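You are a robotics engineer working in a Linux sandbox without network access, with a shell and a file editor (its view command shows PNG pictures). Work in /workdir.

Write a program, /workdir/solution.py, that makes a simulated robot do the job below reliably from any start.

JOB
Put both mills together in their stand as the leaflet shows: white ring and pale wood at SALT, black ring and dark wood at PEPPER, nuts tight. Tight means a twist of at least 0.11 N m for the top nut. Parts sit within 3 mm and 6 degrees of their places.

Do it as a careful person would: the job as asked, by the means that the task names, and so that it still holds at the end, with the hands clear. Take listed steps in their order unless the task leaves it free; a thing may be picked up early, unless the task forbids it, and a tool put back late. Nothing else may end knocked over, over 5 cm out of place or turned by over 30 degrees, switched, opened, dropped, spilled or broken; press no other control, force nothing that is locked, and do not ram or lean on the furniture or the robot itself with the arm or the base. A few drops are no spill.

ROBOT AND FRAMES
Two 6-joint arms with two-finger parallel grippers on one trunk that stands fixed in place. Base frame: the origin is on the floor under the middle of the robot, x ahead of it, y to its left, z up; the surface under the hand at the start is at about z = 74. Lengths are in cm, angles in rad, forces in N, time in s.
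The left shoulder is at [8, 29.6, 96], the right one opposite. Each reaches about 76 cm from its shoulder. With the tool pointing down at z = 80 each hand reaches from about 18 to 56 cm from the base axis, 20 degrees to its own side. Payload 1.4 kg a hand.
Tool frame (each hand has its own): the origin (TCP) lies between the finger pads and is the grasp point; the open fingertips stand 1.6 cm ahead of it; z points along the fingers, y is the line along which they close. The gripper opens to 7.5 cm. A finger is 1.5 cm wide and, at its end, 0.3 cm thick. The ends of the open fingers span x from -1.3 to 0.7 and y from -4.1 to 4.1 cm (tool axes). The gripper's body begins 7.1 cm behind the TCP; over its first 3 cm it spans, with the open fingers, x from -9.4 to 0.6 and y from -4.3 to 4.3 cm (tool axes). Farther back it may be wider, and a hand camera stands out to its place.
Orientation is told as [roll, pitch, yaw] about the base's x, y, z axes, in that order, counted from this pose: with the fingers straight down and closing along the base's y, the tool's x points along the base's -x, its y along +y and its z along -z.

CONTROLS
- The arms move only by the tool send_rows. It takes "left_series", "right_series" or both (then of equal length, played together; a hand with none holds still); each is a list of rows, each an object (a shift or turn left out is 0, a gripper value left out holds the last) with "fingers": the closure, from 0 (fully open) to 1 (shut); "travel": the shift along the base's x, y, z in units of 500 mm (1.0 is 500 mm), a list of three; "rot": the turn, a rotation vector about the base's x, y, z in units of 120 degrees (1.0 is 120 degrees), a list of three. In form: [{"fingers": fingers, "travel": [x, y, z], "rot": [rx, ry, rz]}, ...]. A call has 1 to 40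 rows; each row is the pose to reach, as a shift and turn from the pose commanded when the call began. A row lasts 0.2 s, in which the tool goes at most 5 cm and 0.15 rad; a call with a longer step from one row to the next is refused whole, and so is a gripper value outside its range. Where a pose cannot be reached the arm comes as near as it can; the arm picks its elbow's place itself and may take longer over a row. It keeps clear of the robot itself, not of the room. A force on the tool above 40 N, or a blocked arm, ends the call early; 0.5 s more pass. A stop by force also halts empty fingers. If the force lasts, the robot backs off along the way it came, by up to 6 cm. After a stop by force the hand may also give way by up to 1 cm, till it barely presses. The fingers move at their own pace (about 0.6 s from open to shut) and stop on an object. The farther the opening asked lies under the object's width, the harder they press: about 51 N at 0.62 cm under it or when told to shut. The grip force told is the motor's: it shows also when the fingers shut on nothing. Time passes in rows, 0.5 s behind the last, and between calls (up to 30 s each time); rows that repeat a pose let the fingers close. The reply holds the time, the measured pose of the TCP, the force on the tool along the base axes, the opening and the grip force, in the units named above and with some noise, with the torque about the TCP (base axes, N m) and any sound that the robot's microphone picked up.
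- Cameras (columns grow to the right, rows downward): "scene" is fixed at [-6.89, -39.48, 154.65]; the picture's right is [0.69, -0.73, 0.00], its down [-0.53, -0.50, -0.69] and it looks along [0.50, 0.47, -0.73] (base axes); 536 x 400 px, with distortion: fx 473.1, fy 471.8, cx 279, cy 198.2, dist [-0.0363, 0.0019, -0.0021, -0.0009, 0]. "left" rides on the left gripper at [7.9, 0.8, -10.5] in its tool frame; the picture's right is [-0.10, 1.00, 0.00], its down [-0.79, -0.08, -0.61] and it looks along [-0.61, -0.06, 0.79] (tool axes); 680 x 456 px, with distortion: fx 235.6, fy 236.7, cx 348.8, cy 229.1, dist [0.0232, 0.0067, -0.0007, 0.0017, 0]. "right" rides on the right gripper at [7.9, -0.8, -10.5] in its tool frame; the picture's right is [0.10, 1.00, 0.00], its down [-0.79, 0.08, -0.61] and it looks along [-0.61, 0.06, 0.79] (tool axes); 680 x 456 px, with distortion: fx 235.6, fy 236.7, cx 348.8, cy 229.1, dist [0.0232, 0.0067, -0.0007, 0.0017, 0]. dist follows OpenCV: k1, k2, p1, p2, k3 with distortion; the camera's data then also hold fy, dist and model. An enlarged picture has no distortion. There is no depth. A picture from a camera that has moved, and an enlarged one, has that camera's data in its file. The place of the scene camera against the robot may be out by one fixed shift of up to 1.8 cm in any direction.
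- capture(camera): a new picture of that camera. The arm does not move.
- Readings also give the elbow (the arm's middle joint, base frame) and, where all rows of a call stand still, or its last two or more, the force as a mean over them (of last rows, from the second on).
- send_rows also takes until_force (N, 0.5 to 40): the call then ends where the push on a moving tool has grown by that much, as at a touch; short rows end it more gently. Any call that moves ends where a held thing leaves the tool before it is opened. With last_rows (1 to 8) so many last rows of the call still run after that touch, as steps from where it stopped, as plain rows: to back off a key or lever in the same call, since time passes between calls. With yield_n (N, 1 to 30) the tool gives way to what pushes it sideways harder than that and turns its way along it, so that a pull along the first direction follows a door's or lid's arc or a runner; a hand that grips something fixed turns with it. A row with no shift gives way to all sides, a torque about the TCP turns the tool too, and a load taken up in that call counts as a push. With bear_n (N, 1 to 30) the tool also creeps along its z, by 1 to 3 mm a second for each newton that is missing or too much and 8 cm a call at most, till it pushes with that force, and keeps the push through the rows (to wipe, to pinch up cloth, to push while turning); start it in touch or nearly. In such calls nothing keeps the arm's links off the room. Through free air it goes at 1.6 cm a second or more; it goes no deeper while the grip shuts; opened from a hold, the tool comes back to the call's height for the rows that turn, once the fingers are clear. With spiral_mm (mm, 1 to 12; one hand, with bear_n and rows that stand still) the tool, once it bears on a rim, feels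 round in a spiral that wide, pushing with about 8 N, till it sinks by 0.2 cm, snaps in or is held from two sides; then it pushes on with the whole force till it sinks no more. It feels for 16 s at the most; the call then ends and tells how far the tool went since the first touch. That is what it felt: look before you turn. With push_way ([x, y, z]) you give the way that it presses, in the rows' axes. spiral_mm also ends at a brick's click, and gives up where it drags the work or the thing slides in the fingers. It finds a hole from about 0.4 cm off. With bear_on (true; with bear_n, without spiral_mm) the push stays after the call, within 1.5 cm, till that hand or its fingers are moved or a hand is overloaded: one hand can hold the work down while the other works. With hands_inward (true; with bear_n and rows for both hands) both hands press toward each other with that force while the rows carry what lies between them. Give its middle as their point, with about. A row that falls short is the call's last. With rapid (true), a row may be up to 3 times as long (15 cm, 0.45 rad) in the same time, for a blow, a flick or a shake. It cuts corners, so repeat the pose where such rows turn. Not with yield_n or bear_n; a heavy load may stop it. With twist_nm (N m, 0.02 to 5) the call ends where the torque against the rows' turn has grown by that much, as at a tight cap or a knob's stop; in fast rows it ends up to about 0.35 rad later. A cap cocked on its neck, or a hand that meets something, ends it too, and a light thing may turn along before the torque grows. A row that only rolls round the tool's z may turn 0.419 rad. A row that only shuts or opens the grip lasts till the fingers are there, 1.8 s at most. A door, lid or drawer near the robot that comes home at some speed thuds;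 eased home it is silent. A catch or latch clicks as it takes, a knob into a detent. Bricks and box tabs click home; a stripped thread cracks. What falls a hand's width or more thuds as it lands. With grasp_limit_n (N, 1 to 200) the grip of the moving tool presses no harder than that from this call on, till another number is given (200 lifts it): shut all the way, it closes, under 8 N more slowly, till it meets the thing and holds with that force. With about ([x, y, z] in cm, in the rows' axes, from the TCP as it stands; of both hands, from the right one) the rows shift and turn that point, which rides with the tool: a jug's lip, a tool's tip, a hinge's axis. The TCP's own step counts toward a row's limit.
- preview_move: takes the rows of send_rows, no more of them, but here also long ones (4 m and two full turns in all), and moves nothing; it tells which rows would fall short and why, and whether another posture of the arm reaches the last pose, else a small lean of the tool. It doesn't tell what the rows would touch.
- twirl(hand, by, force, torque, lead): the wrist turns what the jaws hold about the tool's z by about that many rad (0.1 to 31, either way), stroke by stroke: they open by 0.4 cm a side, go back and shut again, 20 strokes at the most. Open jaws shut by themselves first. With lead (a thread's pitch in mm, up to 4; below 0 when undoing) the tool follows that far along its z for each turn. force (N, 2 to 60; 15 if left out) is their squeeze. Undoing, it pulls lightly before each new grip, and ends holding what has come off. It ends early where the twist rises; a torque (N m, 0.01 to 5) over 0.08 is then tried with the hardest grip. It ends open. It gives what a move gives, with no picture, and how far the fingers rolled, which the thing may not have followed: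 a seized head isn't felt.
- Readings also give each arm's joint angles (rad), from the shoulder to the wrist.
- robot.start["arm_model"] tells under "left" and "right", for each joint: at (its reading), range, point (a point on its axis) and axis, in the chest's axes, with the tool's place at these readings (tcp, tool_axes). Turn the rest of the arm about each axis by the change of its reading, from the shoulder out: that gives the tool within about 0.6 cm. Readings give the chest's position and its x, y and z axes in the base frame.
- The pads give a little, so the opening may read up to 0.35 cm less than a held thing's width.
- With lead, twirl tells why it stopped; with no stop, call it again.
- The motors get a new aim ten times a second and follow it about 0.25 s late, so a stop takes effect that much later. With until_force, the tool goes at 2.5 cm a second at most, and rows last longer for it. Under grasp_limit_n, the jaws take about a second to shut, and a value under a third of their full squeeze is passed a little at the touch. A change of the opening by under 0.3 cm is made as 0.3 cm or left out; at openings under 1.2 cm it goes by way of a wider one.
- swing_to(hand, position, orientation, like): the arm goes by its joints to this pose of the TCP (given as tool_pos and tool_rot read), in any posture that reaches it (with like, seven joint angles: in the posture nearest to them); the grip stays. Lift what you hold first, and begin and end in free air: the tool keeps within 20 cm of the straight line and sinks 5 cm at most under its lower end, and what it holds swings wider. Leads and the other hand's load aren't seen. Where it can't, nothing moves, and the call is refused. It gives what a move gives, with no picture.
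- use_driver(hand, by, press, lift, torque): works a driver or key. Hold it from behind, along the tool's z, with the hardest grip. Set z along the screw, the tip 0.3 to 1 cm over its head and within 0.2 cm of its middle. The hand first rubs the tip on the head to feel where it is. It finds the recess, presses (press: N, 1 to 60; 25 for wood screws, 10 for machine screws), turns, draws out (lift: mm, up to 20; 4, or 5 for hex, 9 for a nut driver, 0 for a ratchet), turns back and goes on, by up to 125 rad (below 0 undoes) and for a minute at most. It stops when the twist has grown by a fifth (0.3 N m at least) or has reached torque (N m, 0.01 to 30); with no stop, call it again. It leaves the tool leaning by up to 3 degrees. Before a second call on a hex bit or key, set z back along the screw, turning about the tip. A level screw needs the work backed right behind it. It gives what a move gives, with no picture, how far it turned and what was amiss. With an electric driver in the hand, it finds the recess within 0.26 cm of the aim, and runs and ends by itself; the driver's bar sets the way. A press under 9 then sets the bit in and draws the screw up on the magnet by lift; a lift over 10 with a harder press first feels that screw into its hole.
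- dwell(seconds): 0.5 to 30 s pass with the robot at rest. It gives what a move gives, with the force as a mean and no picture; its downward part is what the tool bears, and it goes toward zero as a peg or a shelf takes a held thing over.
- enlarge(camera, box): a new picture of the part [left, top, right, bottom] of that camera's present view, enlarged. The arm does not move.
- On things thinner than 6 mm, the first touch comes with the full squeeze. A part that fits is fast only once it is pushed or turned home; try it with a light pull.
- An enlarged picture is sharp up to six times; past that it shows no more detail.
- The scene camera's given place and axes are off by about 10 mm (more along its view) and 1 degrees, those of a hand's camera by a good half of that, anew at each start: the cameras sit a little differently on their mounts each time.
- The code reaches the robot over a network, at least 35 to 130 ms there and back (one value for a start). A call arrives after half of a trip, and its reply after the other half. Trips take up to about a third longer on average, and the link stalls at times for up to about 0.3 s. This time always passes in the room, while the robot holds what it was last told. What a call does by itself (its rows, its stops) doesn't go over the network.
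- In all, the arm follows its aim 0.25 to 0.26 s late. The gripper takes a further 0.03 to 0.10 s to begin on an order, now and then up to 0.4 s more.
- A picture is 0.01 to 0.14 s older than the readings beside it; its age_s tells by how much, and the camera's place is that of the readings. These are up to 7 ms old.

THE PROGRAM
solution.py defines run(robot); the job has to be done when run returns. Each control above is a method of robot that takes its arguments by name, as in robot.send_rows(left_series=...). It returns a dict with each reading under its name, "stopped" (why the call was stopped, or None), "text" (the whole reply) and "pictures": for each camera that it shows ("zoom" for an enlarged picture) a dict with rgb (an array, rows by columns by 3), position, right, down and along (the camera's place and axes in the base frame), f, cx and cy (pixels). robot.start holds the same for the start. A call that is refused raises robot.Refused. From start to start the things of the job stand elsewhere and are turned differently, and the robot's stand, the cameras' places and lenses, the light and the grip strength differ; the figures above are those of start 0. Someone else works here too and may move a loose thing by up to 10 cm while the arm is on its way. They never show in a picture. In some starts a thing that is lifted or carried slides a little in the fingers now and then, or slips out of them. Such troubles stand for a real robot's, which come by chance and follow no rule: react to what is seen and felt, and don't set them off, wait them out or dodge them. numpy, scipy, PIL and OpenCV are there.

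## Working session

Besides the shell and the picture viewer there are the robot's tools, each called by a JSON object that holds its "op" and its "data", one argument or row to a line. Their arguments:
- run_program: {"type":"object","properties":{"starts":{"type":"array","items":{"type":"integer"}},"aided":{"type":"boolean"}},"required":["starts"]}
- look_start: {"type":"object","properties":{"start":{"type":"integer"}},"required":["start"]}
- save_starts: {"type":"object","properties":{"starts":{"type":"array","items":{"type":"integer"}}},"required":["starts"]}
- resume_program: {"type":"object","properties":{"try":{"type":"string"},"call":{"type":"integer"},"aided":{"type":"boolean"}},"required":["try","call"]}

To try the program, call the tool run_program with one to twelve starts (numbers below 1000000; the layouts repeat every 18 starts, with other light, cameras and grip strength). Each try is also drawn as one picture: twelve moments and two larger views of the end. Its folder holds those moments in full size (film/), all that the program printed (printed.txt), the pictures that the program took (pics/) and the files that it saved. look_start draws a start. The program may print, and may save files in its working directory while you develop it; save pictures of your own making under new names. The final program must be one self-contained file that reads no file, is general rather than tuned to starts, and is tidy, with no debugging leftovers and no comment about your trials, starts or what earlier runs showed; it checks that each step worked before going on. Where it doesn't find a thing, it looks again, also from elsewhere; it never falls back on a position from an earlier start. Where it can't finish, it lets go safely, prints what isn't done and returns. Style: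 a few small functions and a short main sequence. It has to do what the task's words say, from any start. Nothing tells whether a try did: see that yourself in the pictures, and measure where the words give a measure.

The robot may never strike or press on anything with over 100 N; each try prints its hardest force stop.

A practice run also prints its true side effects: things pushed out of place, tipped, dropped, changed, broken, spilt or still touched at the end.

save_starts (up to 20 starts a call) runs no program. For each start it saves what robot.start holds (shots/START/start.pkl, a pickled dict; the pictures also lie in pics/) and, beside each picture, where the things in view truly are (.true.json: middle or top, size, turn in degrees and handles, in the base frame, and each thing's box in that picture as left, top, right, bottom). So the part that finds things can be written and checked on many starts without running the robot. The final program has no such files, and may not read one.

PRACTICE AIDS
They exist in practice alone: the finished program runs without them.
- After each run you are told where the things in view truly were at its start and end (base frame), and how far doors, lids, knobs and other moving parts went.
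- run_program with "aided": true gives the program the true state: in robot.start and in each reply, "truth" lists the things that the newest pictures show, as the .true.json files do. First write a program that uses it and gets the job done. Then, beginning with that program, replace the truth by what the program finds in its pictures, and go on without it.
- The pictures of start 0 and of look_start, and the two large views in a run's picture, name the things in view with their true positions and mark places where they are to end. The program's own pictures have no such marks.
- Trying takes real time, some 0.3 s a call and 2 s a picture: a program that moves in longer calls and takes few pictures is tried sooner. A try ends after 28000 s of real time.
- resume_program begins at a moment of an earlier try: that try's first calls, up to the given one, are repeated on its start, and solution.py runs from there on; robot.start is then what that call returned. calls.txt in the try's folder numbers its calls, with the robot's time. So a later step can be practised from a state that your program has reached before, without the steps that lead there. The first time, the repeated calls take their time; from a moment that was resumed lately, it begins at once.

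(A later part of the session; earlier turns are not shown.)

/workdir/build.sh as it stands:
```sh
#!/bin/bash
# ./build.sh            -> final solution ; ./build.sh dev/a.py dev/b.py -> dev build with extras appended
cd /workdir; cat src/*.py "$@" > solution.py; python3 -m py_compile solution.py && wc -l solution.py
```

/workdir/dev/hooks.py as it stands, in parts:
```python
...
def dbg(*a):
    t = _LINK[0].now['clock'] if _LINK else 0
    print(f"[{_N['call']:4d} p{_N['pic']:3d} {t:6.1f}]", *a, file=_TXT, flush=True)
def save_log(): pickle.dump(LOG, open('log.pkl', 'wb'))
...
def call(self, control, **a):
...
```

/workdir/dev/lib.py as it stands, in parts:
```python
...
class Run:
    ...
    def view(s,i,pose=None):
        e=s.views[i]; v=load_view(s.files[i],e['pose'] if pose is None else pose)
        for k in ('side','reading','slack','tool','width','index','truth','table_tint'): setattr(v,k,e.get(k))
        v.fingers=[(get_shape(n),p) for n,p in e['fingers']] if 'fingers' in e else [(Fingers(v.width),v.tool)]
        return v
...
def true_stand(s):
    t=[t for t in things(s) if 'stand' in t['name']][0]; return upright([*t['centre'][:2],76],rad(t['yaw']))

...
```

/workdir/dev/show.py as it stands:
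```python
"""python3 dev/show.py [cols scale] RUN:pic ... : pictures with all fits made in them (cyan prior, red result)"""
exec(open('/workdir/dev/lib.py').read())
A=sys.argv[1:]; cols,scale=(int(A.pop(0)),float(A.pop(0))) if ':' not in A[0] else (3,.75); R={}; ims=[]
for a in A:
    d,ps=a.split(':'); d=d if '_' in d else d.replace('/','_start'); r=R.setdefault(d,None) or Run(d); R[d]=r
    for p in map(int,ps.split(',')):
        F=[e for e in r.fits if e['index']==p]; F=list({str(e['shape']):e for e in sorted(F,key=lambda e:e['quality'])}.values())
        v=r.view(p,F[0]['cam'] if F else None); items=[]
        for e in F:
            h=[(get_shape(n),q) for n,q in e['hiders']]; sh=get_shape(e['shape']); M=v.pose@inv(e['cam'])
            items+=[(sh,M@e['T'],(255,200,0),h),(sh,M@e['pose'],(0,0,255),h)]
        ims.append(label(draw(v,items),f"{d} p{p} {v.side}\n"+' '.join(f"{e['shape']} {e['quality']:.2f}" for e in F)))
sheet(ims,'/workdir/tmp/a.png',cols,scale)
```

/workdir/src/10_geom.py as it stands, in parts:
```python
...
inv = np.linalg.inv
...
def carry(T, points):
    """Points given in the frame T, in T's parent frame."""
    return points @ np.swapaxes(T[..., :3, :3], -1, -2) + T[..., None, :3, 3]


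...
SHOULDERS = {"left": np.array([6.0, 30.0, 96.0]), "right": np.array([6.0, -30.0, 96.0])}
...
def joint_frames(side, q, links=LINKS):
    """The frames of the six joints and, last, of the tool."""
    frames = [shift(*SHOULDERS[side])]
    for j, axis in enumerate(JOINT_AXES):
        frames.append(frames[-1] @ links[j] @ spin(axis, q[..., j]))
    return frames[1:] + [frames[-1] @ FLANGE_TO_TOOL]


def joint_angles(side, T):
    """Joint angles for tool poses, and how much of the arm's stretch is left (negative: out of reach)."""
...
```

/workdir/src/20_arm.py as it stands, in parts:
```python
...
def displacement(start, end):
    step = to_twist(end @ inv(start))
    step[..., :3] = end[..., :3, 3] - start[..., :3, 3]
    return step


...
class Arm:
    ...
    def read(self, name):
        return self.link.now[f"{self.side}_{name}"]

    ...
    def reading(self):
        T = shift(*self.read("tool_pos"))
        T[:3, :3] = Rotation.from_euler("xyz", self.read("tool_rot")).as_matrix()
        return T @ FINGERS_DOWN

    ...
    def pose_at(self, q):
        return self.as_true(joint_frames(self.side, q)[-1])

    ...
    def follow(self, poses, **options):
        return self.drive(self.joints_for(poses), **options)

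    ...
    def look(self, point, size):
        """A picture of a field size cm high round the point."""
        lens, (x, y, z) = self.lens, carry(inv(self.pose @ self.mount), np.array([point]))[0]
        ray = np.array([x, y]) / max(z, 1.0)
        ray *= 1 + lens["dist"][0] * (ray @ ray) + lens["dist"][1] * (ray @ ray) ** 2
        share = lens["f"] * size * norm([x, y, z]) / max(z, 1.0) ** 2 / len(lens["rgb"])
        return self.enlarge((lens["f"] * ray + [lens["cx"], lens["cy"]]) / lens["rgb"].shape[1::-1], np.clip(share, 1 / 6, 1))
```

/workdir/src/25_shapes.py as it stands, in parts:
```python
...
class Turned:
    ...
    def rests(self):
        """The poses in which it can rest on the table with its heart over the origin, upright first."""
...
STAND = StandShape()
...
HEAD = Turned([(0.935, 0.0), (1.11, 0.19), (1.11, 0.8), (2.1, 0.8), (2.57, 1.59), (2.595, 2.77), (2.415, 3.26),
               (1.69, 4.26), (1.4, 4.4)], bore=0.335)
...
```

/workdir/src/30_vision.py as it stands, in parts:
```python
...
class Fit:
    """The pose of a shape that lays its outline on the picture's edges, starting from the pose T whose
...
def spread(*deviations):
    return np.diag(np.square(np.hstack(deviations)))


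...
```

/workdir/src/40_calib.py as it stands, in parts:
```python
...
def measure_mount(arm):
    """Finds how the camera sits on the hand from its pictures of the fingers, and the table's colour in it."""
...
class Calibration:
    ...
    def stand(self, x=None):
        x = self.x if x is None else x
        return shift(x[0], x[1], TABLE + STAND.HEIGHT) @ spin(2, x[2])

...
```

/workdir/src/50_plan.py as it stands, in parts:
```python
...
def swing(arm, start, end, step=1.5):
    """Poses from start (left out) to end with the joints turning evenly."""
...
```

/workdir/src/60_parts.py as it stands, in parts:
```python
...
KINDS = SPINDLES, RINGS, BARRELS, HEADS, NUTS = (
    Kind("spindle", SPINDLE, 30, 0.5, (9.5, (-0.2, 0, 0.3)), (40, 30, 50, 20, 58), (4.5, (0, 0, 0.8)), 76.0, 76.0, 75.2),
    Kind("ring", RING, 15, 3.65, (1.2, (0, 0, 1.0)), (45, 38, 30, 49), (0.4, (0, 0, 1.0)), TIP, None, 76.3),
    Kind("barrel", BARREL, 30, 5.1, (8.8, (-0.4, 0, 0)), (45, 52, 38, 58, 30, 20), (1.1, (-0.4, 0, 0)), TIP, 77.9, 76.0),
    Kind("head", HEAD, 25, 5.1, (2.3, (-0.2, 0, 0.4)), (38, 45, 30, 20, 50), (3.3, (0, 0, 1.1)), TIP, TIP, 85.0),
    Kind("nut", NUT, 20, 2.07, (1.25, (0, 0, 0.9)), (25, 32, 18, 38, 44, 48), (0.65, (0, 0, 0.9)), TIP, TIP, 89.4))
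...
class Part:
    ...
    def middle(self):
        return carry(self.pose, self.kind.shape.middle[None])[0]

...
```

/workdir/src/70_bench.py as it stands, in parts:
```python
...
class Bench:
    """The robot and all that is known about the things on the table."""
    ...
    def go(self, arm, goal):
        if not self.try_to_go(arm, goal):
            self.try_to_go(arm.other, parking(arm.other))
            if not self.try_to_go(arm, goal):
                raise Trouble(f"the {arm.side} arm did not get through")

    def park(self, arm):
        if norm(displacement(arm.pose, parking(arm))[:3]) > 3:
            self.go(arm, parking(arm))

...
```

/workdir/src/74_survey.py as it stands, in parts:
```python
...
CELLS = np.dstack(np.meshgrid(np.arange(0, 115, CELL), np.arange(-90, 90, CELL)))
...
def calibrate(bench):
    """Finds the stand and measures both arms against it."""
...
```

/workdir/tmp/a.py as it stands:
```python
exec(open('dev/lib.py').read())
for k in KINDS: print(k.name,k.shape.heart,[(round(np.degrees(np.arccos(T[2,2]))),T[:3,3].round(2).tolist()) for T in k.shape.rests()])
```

```bash
cd /workdir && n=$(grep -n "TROUBLE" runs/018_start16/log.txt | head -1 | cut -d: -f1); sed -n "$((n-22)),\$p" runs/018_start16/log.txt | grep -v "  cal " | cut -c1-300 | head -90; cat runs/018_start16/printed.txt | cut -c1-200
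```

```text
[ 207 p 88  303.1]     m [87] RING q[0.99] d[ 0.01 -0.02  0.02]
[ 207 p 88  303.1]     m [87] RING q[0.99] d[ 0.   -0.03  0.02]
[ 207 p 88  303.1]   grip    ring foot [36.15 15.88 76.42] ax [-0.1 -0.2] | err [0.09 0.18 0.12] z 76.3 tilt 0 yaw 63.0 | w 3.72 F [ 0  0 -3]
[ 207 p 88  303.1] PUT ring pepper [47.3  -2.52 76.  ]
[ 209 p 89  307.2]     m [88] RING q[0.99] d[-0. -0.  0.]
[ 209 p 89  307.2]     m [88] RING q[0.99] d[-0.01 -0.    0.  ]
[ 209 p 89  307.2]   grip    ring foot [46.96 -2.58 91.92] ax [0.8 0.5] | err [-0.19  0.22  0.02] z 91.9 tilt 1 yaw 40.0 | w 3.72 F [1 0 2]
[ 220 p 89  321.0]    lower 8 above -0.22 off [-0.01 -0.08]
[ 224 p 90  324.5]     m [89] RING q[0.92] d[0.08 0.06 0.17]
[ 224 p 90  324.5]   sits True ring foot [47.3  -2.52 76.3 ] ax [0. 0.] | err [-0.17 -0.02  0.  ] z 76.3 tilt 0 yaw 41.0
[ 224 p 90  324.5]   put_in True
[ 224 p 90  324.5] PICK barrel right [61.52 11.83 74.02] angle 58.0 score 5.2 to None
[ 227 p 91  331.0]     m [90] BARREL q[0.95] d[ 0.14 -0.22 -0.01]
[ 229 p 92  333.1]     m [91] BARREL q[0.94] d[-0.27  0.27 -0.06]
[ 231 p 93  334.3]     m [92] BARREL q[0.96] d[ 0.04 -0.04 -0.02]
[ 233 p 94  335.6]     m [93] BARREL q[0.96] d[0.   0.01 0.  ]
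[ 233 p 94  335.6]   locate  barrel foot [61.43 11.84 73.93] ax [0.1 0.1] | err [ 0.07 -0.15 -0.07] z 74.0 tilt 0 yaw 164.0
[ 237 p 95  340.4]     m [94] BARREL q[0.96] d[0.09 0.09 0.09]
[ 237 p 95  340.4]     m [94] BARREL q[0.96] d[0.15 0.13 0.08]
[ 237 p 95  340.4]   grip    barrel foot [61.15 11.58 76.03] ax [0.6 0.4] | err [ 0.14 -0.09  0.23] z 75.7 tilt 1 yaw 163.0 | w 4.79 F [ 0  0 -3]
[ 237 p 95  340.4] PUT barrel salt [58.79 -4.09 76.  ]
[ 238 p 95  342.6] STOPPED send_rows stopped in row 4 (right hand): the held thing left the tool; the commanded pose is now the measured one
[ 238 p 95  342.6] TROUBLE the right arm was stopped (stopped in row 4 (right hand): the held thing left the tool; the commanded pose is now the measured one) @ ['add_part', 'put_in', 'go', 'try_to_go', 'travel', 'follow', 'drive', 'send']
[ 277 p119  388.9]     m [109, 110, 97, 98] STAND q[0.89 0.95 0.96 0.93] d[ 0.   -0.04 -0.  ] cam[ 0.06 -0.03  0.03] cam[-0.04 -0.09  0.02] cam[-0.05 -0.09  0.02]
[ 278 p119  395.6]    watch True right [ 59.36 -12.82  92.39]
[ 279 p120  395.6]     m [119] BARREL q[0.3] d[0. 0. 0.]
[ 279 p120  395.6]   sits False barrel foot [58.79 -4.09 76.  ] ax [0. 0.] | err [ 4.43 15.91  2.  ] z 74.0 tilt 0 yaw 75.0
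[ 279 p120  395.6]   stuck False barrel foot [58.11 -4.38 89.35] ax [-0.2  8.9] | err [ 3.73 16.38 15.29] z 74.0 tilt 0 yaw 75.0
[ 279 p120  395.6]     m [119] RING q[0.92] d[ 0.27 -0.05  0.02]
[ 279 p120  395.6]   sits True ring foot [58.79 -4.09 76.3 ] ax [0. 0.] | err [-0.17 -0.09  0.  ] z 76.3 tilt 0 yaw 168.0
[ 279 p120  395.6] STOCK salt 3 -> 2
[ 280 p120  404.5]    watch True right [40.59  3.62 91.95]
[ 281 p121  404.5]     m [120] RING q[0.87] d[0.06 0.08 0.06]
[ 281 p121  404.5]   sits True ring foot [47.3  -2.52 76.3 ] ax [0. 0.] | err [-0.17 -0.02  0.  ] z 76.3 tilt 0 yaw 41.0
[ 281 p121  404.5] STOCK pepper 2 -> 2
[ 281 p121  404.5] SURVEY [('sp', 58.8, -4.1), ('riP', 58.8, -4.1), ('sp', 47.3, -2.5), ('riD', 47.3, -2.5), ('heP', 51.3, -28.5), ('baD', 54.1, -20.0), ('heD', 37.1, 41.8), ('nu', 44.1, -31.3), ('nu', 57.0, 27.4), ('baP', 64.8, 15.7, 'tilt', 91)] missing [] leaflet True
[ 281 p121  404.5] TROUBLE no barrel for the salt mill is within reach @ ['add_part']
[ 322 p145  470.1]     m [135, 136, 123, 124] STAND q[0.87 0.95 0.93 0.92] d[ 0.01 -0.05 -0.  ] cam[ 0.05 -0.02  0.01] cam[ 0.   -0.08  0.03] cam[-0.01 -0.07  0.03]
[ 323 p145  476.9]    watch True right [ 59.5  -12.71  92.1 ]
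[ 324 p146  476.9]     m [145] BARREL q[0.3] d[0. 0. 0.]
[ 324 p146  476.9]   sits False barrel foot [58.79 -4.09 76.  ] ax [0. 0.] | err [ 4.43 15.91  2.  ] z 74.0 tilt 0 yaw 75.0
[ 324 p146  476.9]   stuck True barrel foot [58.08 -4.09 90.17] ax [5.1 5.1] | err [ 4.15 16.34 16.13] z 74.0 tilt 0 yaw 75.0
[ 324 p146  476.9] STOCK salt 3 -> 2
[ 325 p146  485.9]    watch True right [40.24  3.53 92.16]
[ 326 p147  485.9]     m [146] RING q[0.88] d[0.06 0.08 0.06]
[ 326 p147  485.9]   sits True ring foot [47.3  -2.52 76.3 ] ax [0. 0.] | err [-0.17 -0.02  0.  ] z 76.3 tilt 0 yaw 41.0
[ 326 p147  485.9] STOCK pepper 2 -> 2
[ 326 p147  485.9] SURVEY [('sp', 58.8, -4.1), ('riP', 58.8, -4.1), ('baP', 58.1, -4.1), ('sp', 47.3, -2.5), ('riD', 47.3, -2.5), ('heP', 51.3, -28.5), ('nu', 57.0, 27.5), ('baD', 54.2, -20.0), ('heD', 37.1, 41.8), ('nu', 44.2, -31.3)] missing [] leaflet True
[ 326 p147  485.9] PICK barrel right [58.08 -4.09 90.17] angle 52.0 score 5.4 to None
[ 329 p148  494.5]     m [147] BARREL q[0.36] d[0. 0. 0.]
[ 329 p148  494.5]     m [147] BARREL q[0.37] d[0. 0. 0.]
[ 329 p148  494.5] TROUBLE the barrel is not where it was @ ['add_part', 'pick_up', 'locate']
[ 367 p172  537.0]     m [162, 163, 150, 151] STAND q[0.92 0.88 0.92 0.89] d[ 0.04 -0.08  0.  ] cam[ 0.06 -0.02 -0.01] cam[ 0.03 -0.11  0.05] cam[ 0.02 -0.11  0.05]
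[ 368 p172  544.3]    watch True right [ 55.84 -17.12  92.52]
[ 369 p173  544.3]     m [172] BARREL q[0.32] d[0. 0. 0.]
[ 369 p173  544.3]   sits False barrel foot [58.79 -4.09 76.  ] ax [0. 0.] | err [ 4.43 15.91  2.  ] z 74.0 tilt 0 yaw 75.0
[ 369 p173  544.3]   stuck False barrel foot [59.11 -4.38 87.94] ax [-0.1  7.9] | err [ 4.75 16.29 13.89] z 74.0 tilt 0 yaw 75.0
[ 369 p173  544.3]     m [172] RING q[0.88] d[ 0.24 -0.02  0.04]
[ 369 p173  544.3]   sits True ring foot [58.79 -4.09 76.3 ] ax [0. 0.] | err [-0.17 -0.09  0.  ] z 76.3 tilt 0 yaw 168.0
[ 369 p173  544.3] STOCK salt 3 -> 2
[ 370 p173  554.5]    watch True right [40.47  3.56 92.19]
[ 371 p174  554.5]     m [173] RING q[0.87] d[0.05 0.05 0.06]
[ 371 p174  554.5]   sits True ring foot [47.3  -2.52 76.3 ] ax [0. 0.] | err [-0.17 -0.02  0.  ] z 76.3 tilt 0 yaw 41.0
[ 371 p174  554.5] STOCK pepper 2 -> 2
[ 371 p174  554.5] SURVEY [('sp', 58.8, -4.1), ('riP', 58.8, -4.1), ('sp', 47.3, -2.5), ('riD', 47.3, -2.5), ('heP', 51.3, -28.4), ('baD', 54.2, -19.9), ('heD', 37.1, 41.9), ('nu', 44.1, -31.4), ('nu', 57.0, 27.6), ('baP', 64.8, 15.6, 'tilt', 91)] missing [] leaflet True
[ 371 p174  554.5] TROUBLE no barrel for the salt mill is within reach @ ['add_part']
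[ 410 p198  617.1]     m [188, 189, 176, 177] STAND q[0.9  0.92 0.9  0.89] d[ 0.   -0.08  0.  ] cam[ 0.04 -0.03  0.  ] cam[ 0.   -0.12  0.05] cam[-0.01 -0.11  0.05]
[ 411 p198  624.0]    watch True right [ 59.41 -12.61  91.87]
[ 412 p199  624.0]     m [198] BARREL q[0.26] d[0. 0. 0.]
[ 412 p199  624.0]   sits False barrel foot [58.79 -4.09 76.  ] ax [0. 0.] | err [ 4.43 15.91  2.  ] z 74.0 tilt 0 yaw 75.0
[ 412 p199  624.0]   stuck False barrel foot [59.23 -4.01 88.61] ax [0.1 8.7] | err [ 4.87 16.73 14.55] z 74.0 tilt 0 yaw 75.0
[ 412 p199  624.0]     m [198] RING q[0.92] d[ 0.27 -0.04  0.03]
[ 412 p199  624.0]   sits True ring foot [58.79 -4.09 76.3 ] ax [0. 0.] | err [-0.17 -0.09  0.  ] z 76.3 tilt 0 yaw 168.0
[ 412 p199  624.0] STOCK salt 3 -> 2
[ 413 p199  633.0]    watch True right [40.28  3.6  92.13]
[ 414 p200  633.0]     m [199] RING q[0.87] d[0.06 0.07 0.06]
[ 414 p200  633.0]   sits True ring foot [47.3  -2.52 76.3 ] ax [0. 0.] | err [-0.17 -0.02  0.  ] z 76.3 tilt 0 yaw 41.0
[ 414 p200  633.0] STOCK pepper 2 -> 2
[ 414 p200  633.0] SURVEY [('sp', 58.8, -4.1), ('riP', 58.8, -4.1), ('sp', 47.3, -2.5), ('riD', 47.3, -2.5), ('heP', 51.3, -28.5), ('nu', 57.0, 27.5), ('baD', 54.2, -20.0), ('heD', 37.1, 41.8), ('nu', 44.2, -31.3), ('baP', 64.8, 15.8, 'tilt', 91)] missing [] leaflet True
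[ 414 p200  633.0] TROUBLE no barrel for the salt mill is within reach @ ['add_part']
[ 416 p200  659.1] END real 718
Looking again: the right arm was stopped (stopped in row 4 (right hand): the held thing left the tool; the commanded pose is now the measured one).
Looking again: no barrel for the salt mill is within reach.
Looking again: the barrel is not where it was.
Looking again: no barrel for the salt mill is within reach.
The salt mill lacks: barrel, head, nut, tightening.
The pepper mill lacks: barrel, head, nut, tightening.
```

View /workdir/runs/018_start16/film.png

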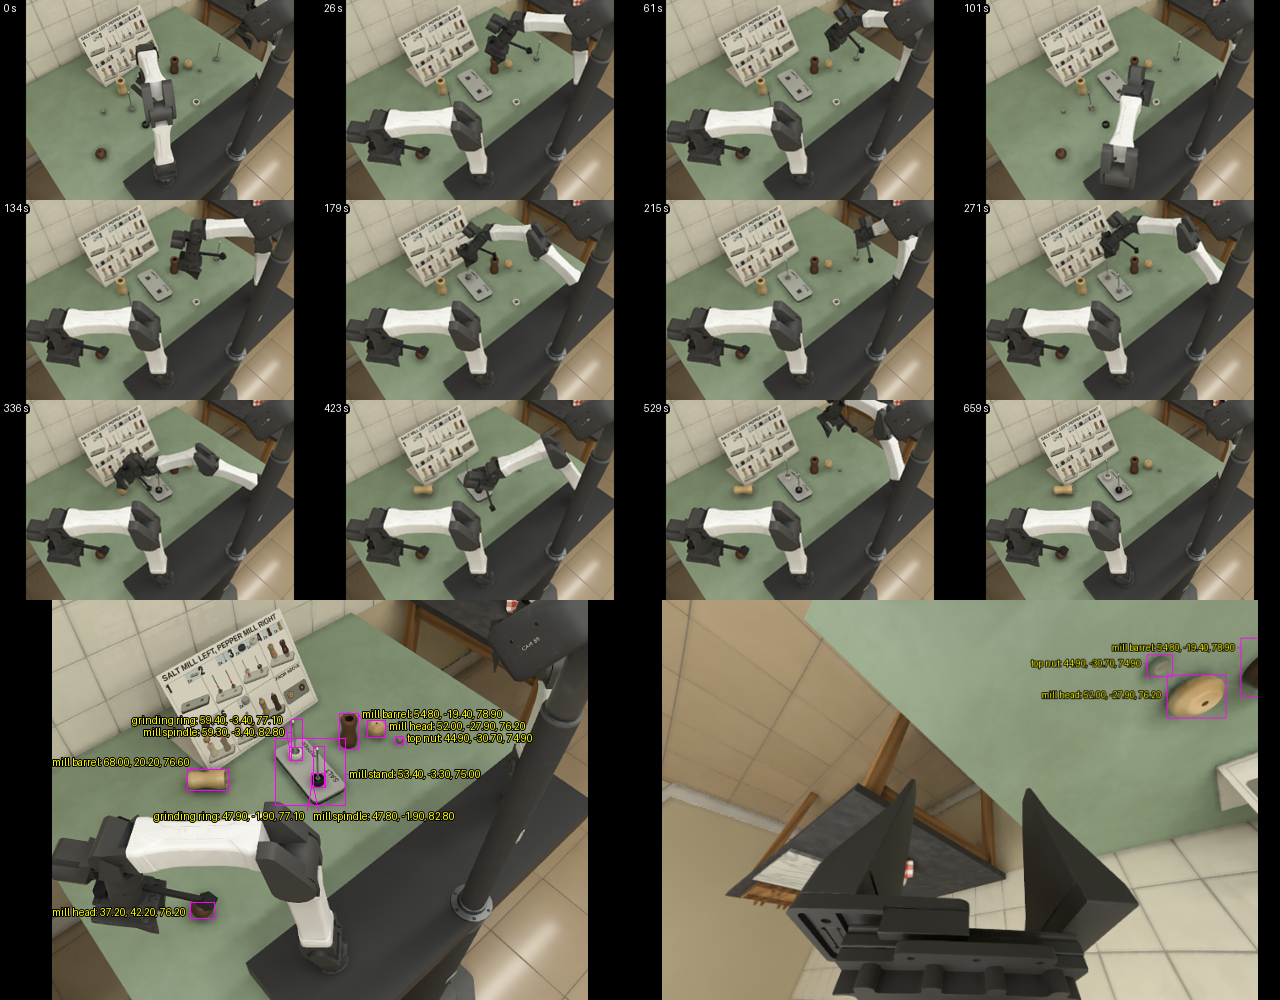

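```bash
cd /workdir && grep -l "left the tool" runs/*/log.txt; n=$(grep -n "TROUBLE" runs/018_start17/log.txt | head -1 | cut -d: -f1); sed -n "$((n-8)),\$p" runs/018_start17/log.txt | grep -vE "  cal |STAND|watch|sits|STOCK|BARREL" | cut -c1-330 | head -40; cat dev/moves.py | head -30; python3 - <<'E'
exec(open('dev/lib.py').read())
r=Run('018_start17'); last=None
for e in r.log:
    if e['kind']=='view':
        t=[ (t['centre'],t['tilt'],t['yaw'],t['foot_top_z']) for t in e['truth'] or [] if 'head' in t['name'] and t['centre'][1]<-15]
        if t and t!=last: print(e['index'],t); last=t
E
```

```text
runs/014_start5/log.txt
runs/018_start16/log.txt
[ 310 p111  424.6]    lower 1 above -0.13 off [-0.04  0.04]
[ 315 p113  428.1]   put_in True
[ 315 p113  428.1] PICK head right [ 45.71 -21.29  74.  ] angle 38.0 score 5.6 to None
[ 319 p114  439.5]     m [113] HEAD q[0.96] d[-0.27  0.03 -0.01]
[ 321 p115  441.5]     m [114] HEAD q[0.13] d[0. 0. 0.]
[ 321 p115  441.5]     m [114] HEAD q[0.17] d[0. 0. 0.]
[ 321 p115  441.5] TROUBLE the head is not where it was @ ['add_part', 'pick_up', 'locate']
[ 364 p141  493.8] SURVEY [('sp', 43.3, -7.7), ('riP', 43.3, -7.7), ('baP', 43.3, -7.7), ('sp', 54.9, -6.8), ('riD', 54.9, -6.8), ('baD', 54.9, -6.8), ('nu', 53.4, -19.8), ('nu', 39.2, 10.9), ('heP', 48.9, -24.3), ('heD', 66.3, 2.8)] missing [] leaflet True
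[ 364 p141  493.8] PICK head right [ 48.9  -24.27  74.01] angle 38.0 score 5.6 to None
[ 367 p142  500.6]     m [141] HEAD q[0.51] d[0. 0. 0.]
[ 367 p142  500.6]     m [141] HEAD q[0.52] d[0. 0. 0.]
[ 367 p142  500.6] TROUBLE the head is not where it was @ ['add_part', 'pick_up', 'locate']
[ 410 p168  551.6] SURVEY [('sp', 43.3, -7.7), ('riP', 43.3, -7.7), ('baP', 43.3, -7.7), ('sp', 54.9, -6.8), ('riD', 54.9, -6.8), ('baD', 54.9, -6.8), ('nu', 53.4, -19.9), ('nu', 39.2, 10.9), ('heP', 48.9, -24.3), ('heD', 66.2, 2.8)] missing [] leaflet True
[ 410 p168  551.6] PICK head right [ 48.91 -24.28  74.01] angle 38.0 score 5.6 to None
[ 413 p169  558.2]     m [168] HEAD q[0.48] d[0. 0. 0.]
[ 413 p169  558.2]     m [168] HEAD q[0.49] d[0. 0. 0.]
[ 413 p169  558.2] TROUBLE the head is not where it was @ ['add_part', 'pick_up', 'locate']
[ 456 p195  609.2] SURVEY [('sp', 43.3, -7.7), ('riP', 43.3, -7.7), ('baP', 43.3, -7.7), ('sp', 54.9, -6.8), ('riD', 54.9, -6.8), ('baD', 54.9, -6.8), ('nu', 53.4, -19.9), ('nu', 39.2, 10.9), ('heP', 48.9, -24.3), ('heD', 66.3, 2.9)] missing [] leaflet True
[ 456 p195  609.2] PICK head right [ 48.87 -24.3   74.02] angle 38.0 score 5.6 to None
[ 459 p196  615.9]     m [195] HEAD q[0.48] d[0. 0. 0.]
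[ 459 p196  615.9]     m [195] HEAD q[0.48] d[0. 0. 0.]
[ 459 p196  615.9] TROUBLE the head is not where it was @ ['add_part', 'pick_up', 'locate']
[ 502 p222  667.0] SURVEY [('sp', 43.3, -7.7), ('riP', 43.3, -7.7), ('baP', 43.3, -7.7), ('sp', 54.9, -6.8), ('riD', 54.9, -6.8), ('baD', 54.9, -6.8), ('nu', 53.3, -19.8), ('nu', 39.2, 11.0), ('heP', 48.9, -24.3), ('heD', 66.3, 2.9)] missing [] leaflet True
[ 502 p222  667.0] PICK head right [ 48.85 -24.25  74.  ] angle 38.0 score 5.6 to None
[ 505 p223  673.7]     m [222] HEAD q[0.51] d[0. 0. 0.]
[ 505 p223  673.7]     m [222] HEAD q[0.51] d[0. 0. 0.]
[ 505 p223  673.7] TROUBLE the head is not where it was @ ['add_part', 'pick_up', 'locate']
[ 507 p223  679.6] END real 730
"""which things jumped while nobody held them (aided logs)"""
import pickle,sys,numpy as np
for d in sys.argv[1:]:
    L=pickle.load(open(f'/workdir/runs/{d}/log.pkl','rb')); import json
    s=int(d.split('start')[-1])%18; T0=json.load(open(f'/workdir/shots/{s}/pics/000_scene.true.json'))['things']
    seen=[(t['name'],np.array(t['centre'])) for t in T0]; last=None
    for e in L:
        if e['kind']=='call' and 'clock' in e['now']: last=e
        if e['kind']=='view':
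            for t in e['truth'] or []:
                c=np.array(t['centre']); same=[p for n,p in seen if n==t['name']]
                if same and min(np.linalg.norm(c-p) for p in same)>1.5 and t['foot_top_z'][0]<74.3:
                    p=min(same,key=lambda p:np.linalg.norm(c-p)); print(d,'pic',e['index'],'t',last and last['now']['clock'],t['name'],p,'->',c,'tilt',t['tilt'],'d %.1f'%np.linalg.norm(c-p)); seen.append((t['name'],c))
0 [([46.2, -20.6, 76.2], 0, 7.0, [74.0, 78.4])]
114 [([49.8, -24.3, 76.4], 22, 10.0, [73.0, 79.7])]
115 [([49.4, -23.7, 76.3], 33, 12.0, [72.6, 80.0])]
```

```bash
cd /workdir && python3 dev/show.py 3 0.75 018/17:113,114,141,168 018/6:197,224 && python3 - <<'E'
exec(open('dev/lib.py').read())
for k in KINDS: print(k.name,[ (round(float(np.degrees(np.arccos(np.clip(T[2,2],-1,1))))), round(float(carry(T,k.shape.heart[None])[0,2]-74),2)) for T in k.shape.rests()], k.shape.heart)
E
```

```text
spindle [(0, 3.07), (96, 1.54)] [0.   0.   3.07]
ring [(0, 0.79), (90, 1.9), (180, 0.81)] [0.   0.   0.79]
barrel [(0, 4.63), (92, 2.61), (180, 5.17)] [0.   0.   4.63]
head [(0, 2.37), (34, 2.48), (59, 2.61), (89, 2.59), (126, 2.48), (180, 2.03)] [0.   0.   2.37]
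nut [(0, 0.92), (90, 1.08), (125, 1.16), (180, 0.88)] [0.   0.   0.92]
```

View /workdir/tmp/a.png

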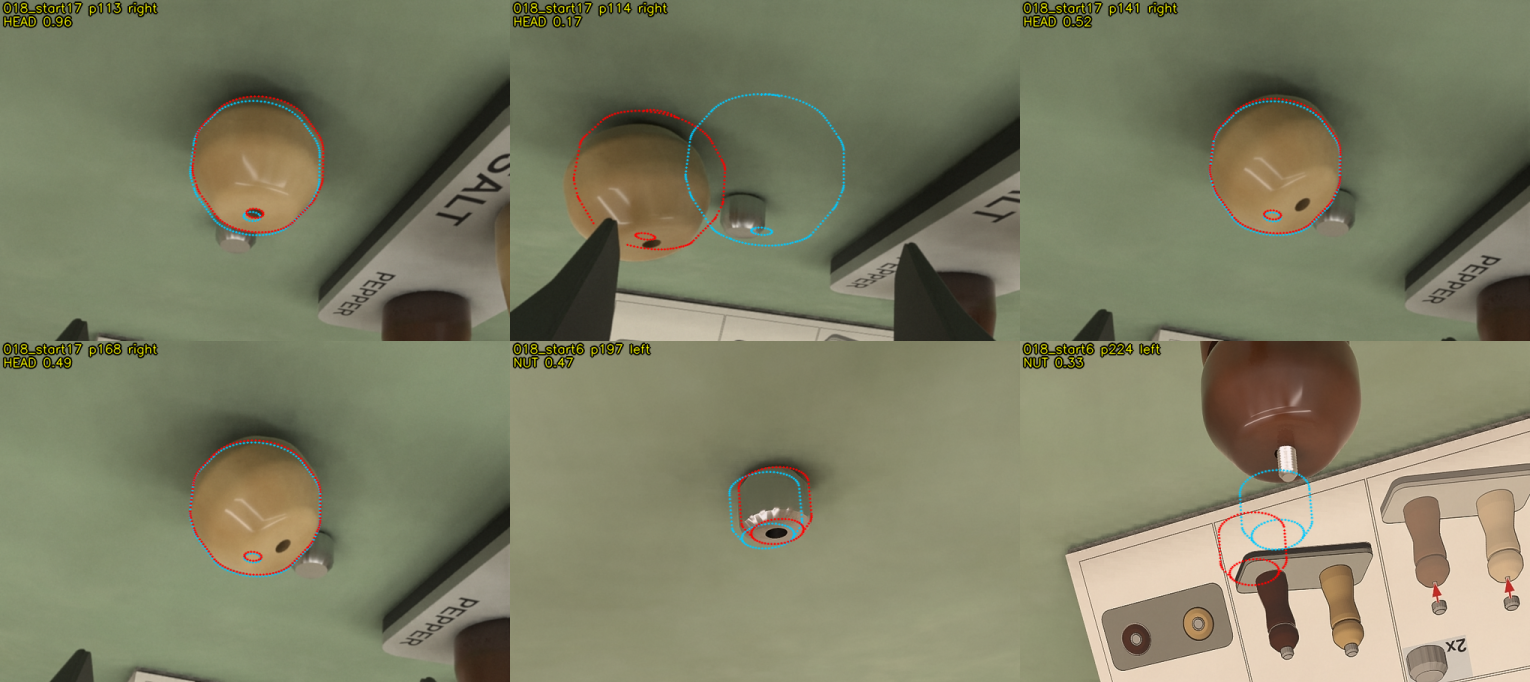

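```bash
cd /workdir && for s in 11 22; do echo == $s; n=$(grep -n "SCREW" runs/018_start$s/log.txt | head -1 | cut -d: -f1); sed -n "$n,\$p" runs/018_start$s/log.txt | grep -vE "  cal |STAND|watch|sits|STOCK|BARREL|SURVEY" | cut -c1-170 | head -24; done
```

```text
== 11
[ 493 p173  687.0] SCREW salt
[ 497 p174  700.4]     m [173] NUT q[0.21] d[0. 0. 0.] HEAD q[0.06] d[0. 0. 0.]
[ 497 p174  700.4] TROUBLE the nut is not on its spindle @ ['screw_on', 'gap_under_nut']
[ 538 p199  748.6]     m [198] NUT q[0.83] d[-0.    0.03  0.48]
[ 540 p200  751.0]     m [199] HEAD q[1.] d[ 0.03 -0.12 -0.09]
[ 540 p200  751.0] SCREW salt
[ 543 p201  756.2]     m [200] NUT q[0.18] d[0. 0. 0.] HEAD q[0.1] d[0. 0. 0.]
[ 543 p201  756.2] TROUBLE the nut is not on its spindle @ ['screw_on', 'gap_under_nut']
[ 584 p226  804.4]     m [225] NUT q[0.89] d[0.01 0.01 0.5 ]
[ 586 p227  806.8]     m [226] HEAD q[0.97] d[ 0.02 -0.12 -0.11]
[ 586 p227  806.8] SCREW salt
[ 589 p228  812.0]     m [227] NUT q[0.16] d[0. 0. 0.] HEAD q[0.07] d[0. 0. 0.]
[ 589 p228  812.0] TROUBLE the nut is not on its spindle @ ['screw_on', 'gap_under_nut']
[ 630 p253  860.0]     m [252] NUT q[0.81] d[0.   0.02 0.52]
[ 632 p254  862.5]     m [253] HEAD q[0.97] d[ 0.04 -0.1  -0.1 ]
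[ 632 p254  862.5] SCREW salt
[ 635 p255  867.7]     m [254] NUT q[0.13] d[0. 0. 0.] HEAD q[0.03] d[0. 0. 0.]
[ 635 p255  867.7] TROUBLE the nut is not on its spindle @ ['screw_on', 'gap_under_nut']
[ 636 p255  873.6] END real 1002
== 22
[ 476 p175  689.9] SCREW salt
[ 480 p176  706.4]     m [175] NUT q[0.86] d[-0.01  0.05 -0.06] HEAD q[0.94] d[ 0.1  -0.    0.06]
[ 480 p176  706.4]    gap 0.47
[ 482 p177  708.5]     m [176] NUT q[0.75] d[ 0.06 -0.21 -0.07] HEAD q[0.89] d[-0.02 -0.21 -0.1 ]
[ 482 p177  708.5]    gap 0.50
[ 491 p177  720.2]    stroke False 15 Tz 0.09 w 2.05 F [-4  2  0] left 0.0 [(90.0, 170.0, 1)]
[ 495 p178  727.1]     m [177] NUT q[0.21] d[0. 0. 0.] HEAD q[0.08] d[0. 0. 0.]
[ 495 p178  727.1] TROUBLE the nut is not on its spindle @ ['screw_on', 'gap_under_nut']
[ 496 p178  728.7] TEXT left hand out of reach, approached as far as the arm can: row 3 (row 3: the arm can't take that pose from this posture; short by 1.0 cm and 0.0 ra
[ 538 p203  781.0]     m [202] NUT q[0.98] d[-0.03 -0.06  0.48]
[ 540 p204  785.2]     m [203] HEAD q[0.95] d[-0.06 -0.06 -0.01]
[ 540 p204  785.2] SCREW salt
[ 543 p205  794.0]     m [204] NUT q[0.89] d[0.03 0.12 0.16] HEAD q[0.92] d[0.16 0.04 0.16]
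[ 543 p205  794.0]    gap 0.48
[ 545 p206  795.9]     m [205] NUT q[0.5] d[0. 0. 0.] HEAD q[0.39] d[0. 0. 0.]
[ 545 p206  795.9] TROUBLE the nut is not on its spindle @ ['screw_on', 'gap_under_nut']
[ 586 p231  848.6]     m [230] NUT q[0.97] d[-0.02 -0.04  0.46]
[ 588 p232  852.7]     m [231] HEAD q[0.95] d[-0.06 -0.08  0.01]
[ 588 p232  852.7] SCREW salt
[ 591 p233  861.4]     m [232] NUT q[0.86] d[-0.02  0.13 -0.01] HEAD q[0.94] d[ 0.05  0.15 -0.01]
[ 591 p233  861.4]    gap 0.46
[ 593 p234  863.2]     m [233] NUT q[0.86] d[ 0.06 -0.15  0.01] HEAD q[0.88] d[ 0.06 -0.17  0.  ]
[ 593 p234  863.2]    gap 0.46
[ 596 p234  869.8]    stroke False 15 Tz 0.07 w 2.01 F [-9  3  0] left 0.0 [(90.0, 65.0, 0)]
```

```bash
cd /workdir && cat > /tmp/q.py <<'E'
exec(open('/workdir/dev/lib.py').read())
for run,pics in (('018_start11',(173,200,227,254)),('018_start22',(175,176,177,204,205,232,233,234))):
    r=Run(run); last=None; now={}
    for e in r.log:
        if e['kind']=='call': now.update(e['now'])
        if e['kind']=='view' and e['index'] in pics:
            s=e['side']; v=r.view(e['index']); F=[f for f in r.fits if f['index']==e['index']]
            out=''
            T=[f for f in F if f['shape']=='HEAD'][0]['T']
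            f=Fit(v,HEAD,T,spread([1.2]*3,[.01]*3),v.fingers); f=Fit(v,HEAD,f.pose,spread([.3]*3,[.05]*3),v.fingers)
            d=carry(inv(v.pose),np.array([carry(f.pose,HEAD.middle[None])[0],carry(T,HEAD.middle[None])[0]]))
            print(run[-2:],e['index'],s,'q',np.array(now[s+'_joint angles']),'ik',joint_angles(s,e['reading'])[0][2].round(2),'str %.2f'%joint_angles(s,e['reading'])[1],'head q %.2f'%f.quality,'d',(f.pose-T)[:3,3],'cam',d[0]-d[1],'F',now[s+'_ft_force'])
E
python3 /tmp/q.py; python3 dev/show.py 3 0.75 018/11:173,200 018/22:176,177,204,205
```

```text
11 173 left q [0.45 0.99 0.   0.52 1.38 2.29 1.37] ik 0.51 str 0.48 head q 0.77 d [ 1.28 -0.43  1.67] cam [-1.21  1.7   0.23] F [-6.0, 3.9, -3.7]
11 200 left q [0.46 0.97 0.   0.54 1.39 2.29 1.37] ik 0.52 str 0.52 head q 0.64 d [ 1.89 -0.59  2.21] cam [-1.74  2.24  0.15] F [-6.5, 4.2, -3.8]
11 227 left q [0.46 0.97 0.   0.51 1.38 2.3  1.38] ik 0.51 str 0.47 head q 0.38 d [2.8  0.15 2.3 ] cam [-2.14  2.37  1.31] F [-7.3, 4.9, -3.4]
11 254 left q [0.46 0.98 0.   0.5  1.38 2.29 1.37] ik 0.51 str 0.46 head q 0.31 d [3.38 0.69 1.46] cam [-2.23  1.68  2.49] F [-7.6, 5.4, -2.7]
22 175 left q [0.74 1.03 0.   0.48 1.16 2.3  1.01] ik 0.48 str 0.36 head q 0.82 d [ 0.17  0.03 -0.  ] cam [-0.04  0.02  0.21] F [-5.7, 4.9, -2.0]
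22 176 left q [0.68 1.09 0.   0.55 1.   2.28 0.93] ik 0.55 str 0.62 head q 0.77 d [-0.18 -0.29 -0.05] cam [-0.19 -0.05 -0.2 ] F [-7.6, 6.3, -1.3]
22 177 left q [0.68 1.15 0.   0.37 1.06 2.27 0.9 ] ik 0.32 str 0.04 head q 0.79 d [ 0.96 -0.77  1.84] cam [-0.81  1.94  0.5 ] F [-3.9, 4.2, -0.5]
22 204 left q [0.74 1.04 0.   0.49 1.16 2.31 1.01] ik 0.49 str 0.41 head q 0.80 d [0.26 0.06 0.1 ] cam [-0.01  0.12  0.28] F [3.6, -4.2, 0.8]
22 205 left q [0.68 1.12 0.   0.52 1.01 2.28 0.93] ik 0.51 str 0.48 head q 0.82 d [-0.34  0.07 -0.56] cam [ 0.09 -0.6  -0.22] F [6.3, -5.1, -0.4]
22 232 left q [0.74 1.04 0.   0.48 1.16 2.31 1.01] ik 0.48 str 0.37 head q 0.79 d [ 0.13  0.18 -0.09] cam [ 0.11 -0.08  0.26] F [-4.9, 4.6, -1.9]
22 233 left q [0.68 1.07 0.   0.56 0.99 2.28 0.93] ik 0.57 str 0.69 head q 0.77 d [-0.01 -0.21  0.02] cam [-0.18  0.03 -0.04] F [0.6, -0.2, 1.2]
22 234 left q [0.68 1.11 0.   0.48 1.03 2.26 0.93] ik 0.49 str 0.39 head q 0.74 d [ 0.19 -0.21  0.51] cam [-0.19  0.53  0.06] F [2.1, -2.7, 1.0]
```

View /workdir/tmp/a.png

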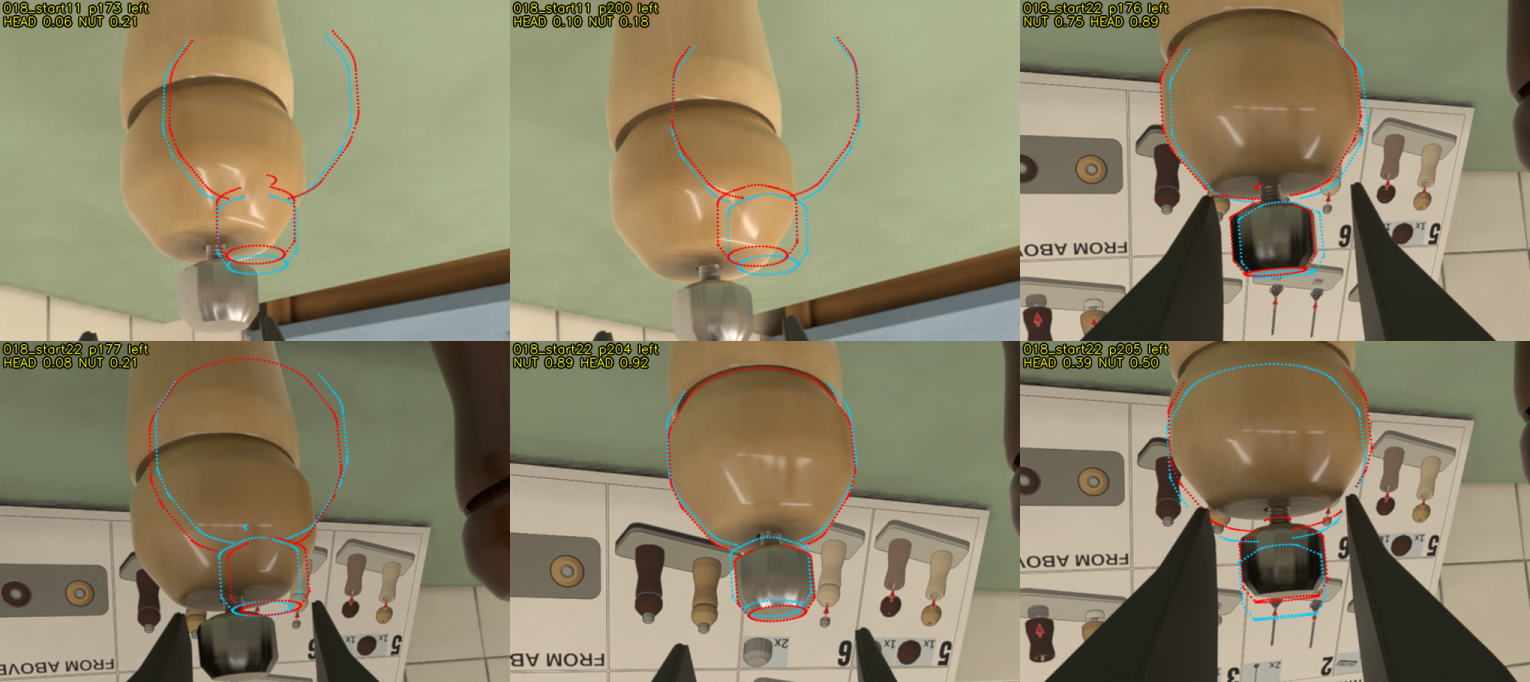

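```bash
cd /workdir && cat > dev/e_sing.py <<'E'


def run(robot):
    bench = Bench(robot)
    try:
        for arm in bench.arms: measure_mount(arm)
        calibrate(bench)
        arm = bench.arms[0]; bench.park(arm.other)
        bench.table = np.ones(CELLS.shape[:2], np.float32)
        def shot(tag):
            v = arm.look(bench.stand[:3, 3], 30)
            f = Fit(v, STAND, bench.stand, spread([1.5] * 3, [0.04] * 3), v.fingers); f = Fit(v, STAND, f.pose, spread([.2] * 3, [0.02] * 3), v.fingers)
            true = bench.stand @ inv(f.pose) @ arm.pose; d = displacement(arm.pose, true)
            dbg(tag, 'q', np.array(arm.read('joint angles')), 'pos', arm.reading[:3, 3], 'fit %.2f %.2f' % (f.quality, f.visible), 'true-read', d[:3], np.degrees(d[3:]), 'F', arm.read('ft_force'), 'age', bench.link.now['pictures']['zoom'].get('age_s'))
        base = np.array([0.45, 0.99, 0.52, 1.38, 0.72, 1.37]); base[0] = np.arctan2(*(bench.stand[:2, 3] - SHOULDERS['left'][:2])[::-1]) + 0.62
        safe = base + [0, -0.45, 0.6, -0.3, 0, 0]
        bench.go(arm, arm.pose_at(safe))
        for elbow in (0.9, 0.7, 0.6, 0.52, 0.44, 0.36, 0.52):
            q = base.copy(); q[2] = elbow; q[1] -= 0.49 * (elbow - 0.52) + 0.05; q[3] -= 0.51 * (elbow - 0.52)
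            arm.follow(swing(arm, arm.pose, arm.pose_at(q), 2.0))
            shot('e%.2f a' % elbow); shot('      b'); bench.link.call('dwell', seconds=1.5); shot('      c')
            if elbow < 0.65: arm.follow(swing(arm, arm.pose, arm.pose_at(safe), 2.0))
    except Exception: dbg(traceback.format_exc())
    finally: save_log()
E
./build.sh dev/hooks.py dev/e_sing.py; python3 - <<'E'
exec(open('/workdir/dev/lib.py').read())
for q in ([0.45, 0.99, 0.52, 1.38, 0.72, 1.37],[0.45, 0.54, 1.12, 1.08, 0.72, 1.37]):
    print(joint_frames('left',np.array(q))[-1][:3,3])
print(true_stand(11)[:3,3],true_stand(4)[:3,3])
E
```

```text
2101 solution.py
[50.33 60.01 95.72]
[ 46.38  58.1  101.17]
[56.4 13.1 76. ] [56.9  5.7 76. ]
```

```bash
cd /workdir && python3 - <<'E'
exec(open('/workdir/dev/lib.py').read())
r=Run('018_start11'); e=r.views[173]; print(joint_angles('left',e['reading']), e['reading'][:3,3])
r=Run('018_start22'); e=r.views[177]; print(joint_angles('left',e['reading']), e['reading'][:3,3])
now={}
for e in r.log:
    if e['kind']=='call':
        now.update(e['now'])
        if 488<=e['n']<=497: print(e['n'],e['control'],now['clock'],now['left_tool_pos'],now['left_tool_rot'],now['left_joint angles'],now['left_ft_force'],now['left_ft_torque'], now['left_elbow'])
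E
grep -E "^ *49[3-6]" runs/018_start22/calls.txt | cut -c1-300
```

```text
(array([-0.45,  0.99,  0.51,  1.38,  0.72,  1.37]), np.float64(0.4778915667813095)) [57.18 14.01 95.96]
(array([-0.68,  1.17,  0.32,  1.09,  0.7 ,  0.9 ]), np.float64(0.04450400811962396)) [57.67 -1.18 93.64]
488 send_rows 713.9 [57.32, -0.87, 92.66] [-0.112, -0.846, 0.506] [0.677, 1.115, 0.0, 0.471, 1.026, 2.274, 0.932] [1.6, -1.6, 0.6] [0.05, 0.02, 0.02] [26.0, 13.9, 107.6]
489 send_rows 714.7 [57.17, -0.74, 92.41] [-0.096, -0.843, 0.494] [0.675, 1.115, 0.0, 0.476, 1.031, 2.274, 0.932] [-4.3, 3.9, 0.1] [0.0, -0.01, 0.03] [26.0, 13.9, 107.6]
490 send_rows 716.5 [57.25, -0.72, 91.84] [-0.091, -0.843, 0.493] [0.675, 1.117, 0.0, 0.492, 1.016, 2.276, 0.934] [-1.0, 1.2, -0.4] [0.01, -0.07, 0.02] [26.09, 13.9, 107.59]
491 send_rows 720.2 [58.19, 0.21, 93.34] [0.047, -0.876, -1.449] [0.379, 1.094, 0.0, 0.499, 0.979, 0.862, -0.833] [-4.1, 1.7, 0.3] [0.06, -0.12, 0.09] [29.59, 20.6, 108.09]
492 send_rows 720.9 [58.36, 0.16, 93.34] [0.038, -0.871, -1.443] [0.379, 1.159, 0.0, 0.365, 1.056, 0.864, -0.834] [-4.6, 1.6, -2.2] [-0.13, -0.15, 0.03] [30.31, 20.3, 106.6]
493 send_rows 722.1 [58.0, 0.23, 92.94] [0.012, -0.861, -1.424] [0.38, 1.161, 0.0, 0.372, 1.068, 0.864, -0.834] [-1.6, -0.4, -1.8] [0.01, 0.02, 0.01] [30.31, 20.29, 106.49]
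494 send_rows 727.1 [57.67, -1.18, 93.64] [-0.113, -0.857, 0.48] [0.677, 1.152, 0.0, 0.367, 1.065, 2.267, 0.895] [-3.9, 4.2, -0.5] [-0.06, -0.01, -0.06] [26.39, 13.59, 106.79]
495 enlarge 727.1 [57.67, -1.18, 93.64] [-0.113, -0.857, 0.48] [0.677, 1.152, 0.0, 0.367, 1.065, 2.267, 0.895] [-3.9, 4.2, -0.5] [-0.06, -0.01, -0.06] [26.39, 13.59, 106.79]
496 send_rows 728.7 [59.95, 6.72, 95.8] [-0.012, -0.808, 0.44] [0.532, 1.154, 0.0, 0.244, 1.201, 2.203, 0.785] [0.6, 0.7, 0.7] [-0.01, -0.02, 0.03] [28.48, 16.71, 106.71]
497 send_rows 729.7 [59.79, 6.86, 95.06] [0.012, -0.796, 0.424] [0.531, 1.164, 0.0, 0.246, 1.21, 2.203, 0.785] [1.1, -0.8, -1.5] [0.02, 0.03, 0.04] [28.61, 16.7, 106.39]
493 722.1 s send_rows
494 727.1 s send_rows
495 727.2 s enlarge
496 728.7 s send_rows
```

```bash
cd /workdir && sed -i "s/\[::-1\]) + 0.62/[::-1]) - 0.147/" dev/e_sing.py && ./build.sh dev/hooks.py dev/e_sing.py
```

```text
2101 solution.py
```

{"op": "run_program", "data": {
  "starts": [11],
  "aided": true
}}

```text
start 11: the program ran to its end; ended at 134 s after 97 calls; force stops 0; side effects: none; picture: runs/019_start11/film.png
truly, at the start (base frame, cm): mill stand middle [56.4, 13.1, 75.0], turned -101.0 degrees; mill spindle middle [68.3, 9.2, 81.6], turned 96.0 degrees; grinding ring middle [47.7, -13.9, 74.8], turned -54.0 degrees; mill barrel middle [39.1, 13.3, 78.9], turned -99.0 degrees; mill head middle [55.6, -11.9, 76.2], turned 144.0 degrees; mill spindle middle [67.8, -7.5, 81.6], turned -45.0 degrees; grinding ring middle [57.6, 29.7, 74.8], turned -57.0 degrees; mill barrel middle [43.1, -25.1, 78.9], turned 25.0 degrees; mill head middle [35.9, 41.4, 76.2], turned 93.0 degrees; top nut middle [79.7, 32.4, 74.9], turned 170.0 degrees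; top nut middle [56.5, -21.8, 74.9], turned -117.0 degrees
truly, at the end (base frame, cm): mill stand middle [56.4, 13.1, 75.0], turned -101.0 degrees; mill spindle middle [68.3, 9.2, 81.6], turned 96.0 degrees; grinding ring middle [47.7, -13.9, 74.8], turned -54.0 degrees; mill barrel middle [39.1, 13.3, 78.9], turned -99.0 degrees; mill head middle [55.6, -11.9, 76.2], turned 144.0 degrees; mill spindle middle [67.8, -7.5, 81.6], turned -45.0 degrees; grinding ring middle [57.6, 29.7, 74.8], turned -57.0 degrees; mill barrel middle [43.1, -25.1, 78.9], turned 25.0 degrees; mill head middle [35.9, 41.4, 76.2], turned 93.0 degrees; top nut middle [79.7, 32.4, 74.9], turned 170.0 degrees; top nut middle [56.5, -21.8, 74.9], turned -117.0 degrees; mills leaflet middle [88.0, 4.0, 87.3], turned -100.0 degrees
```

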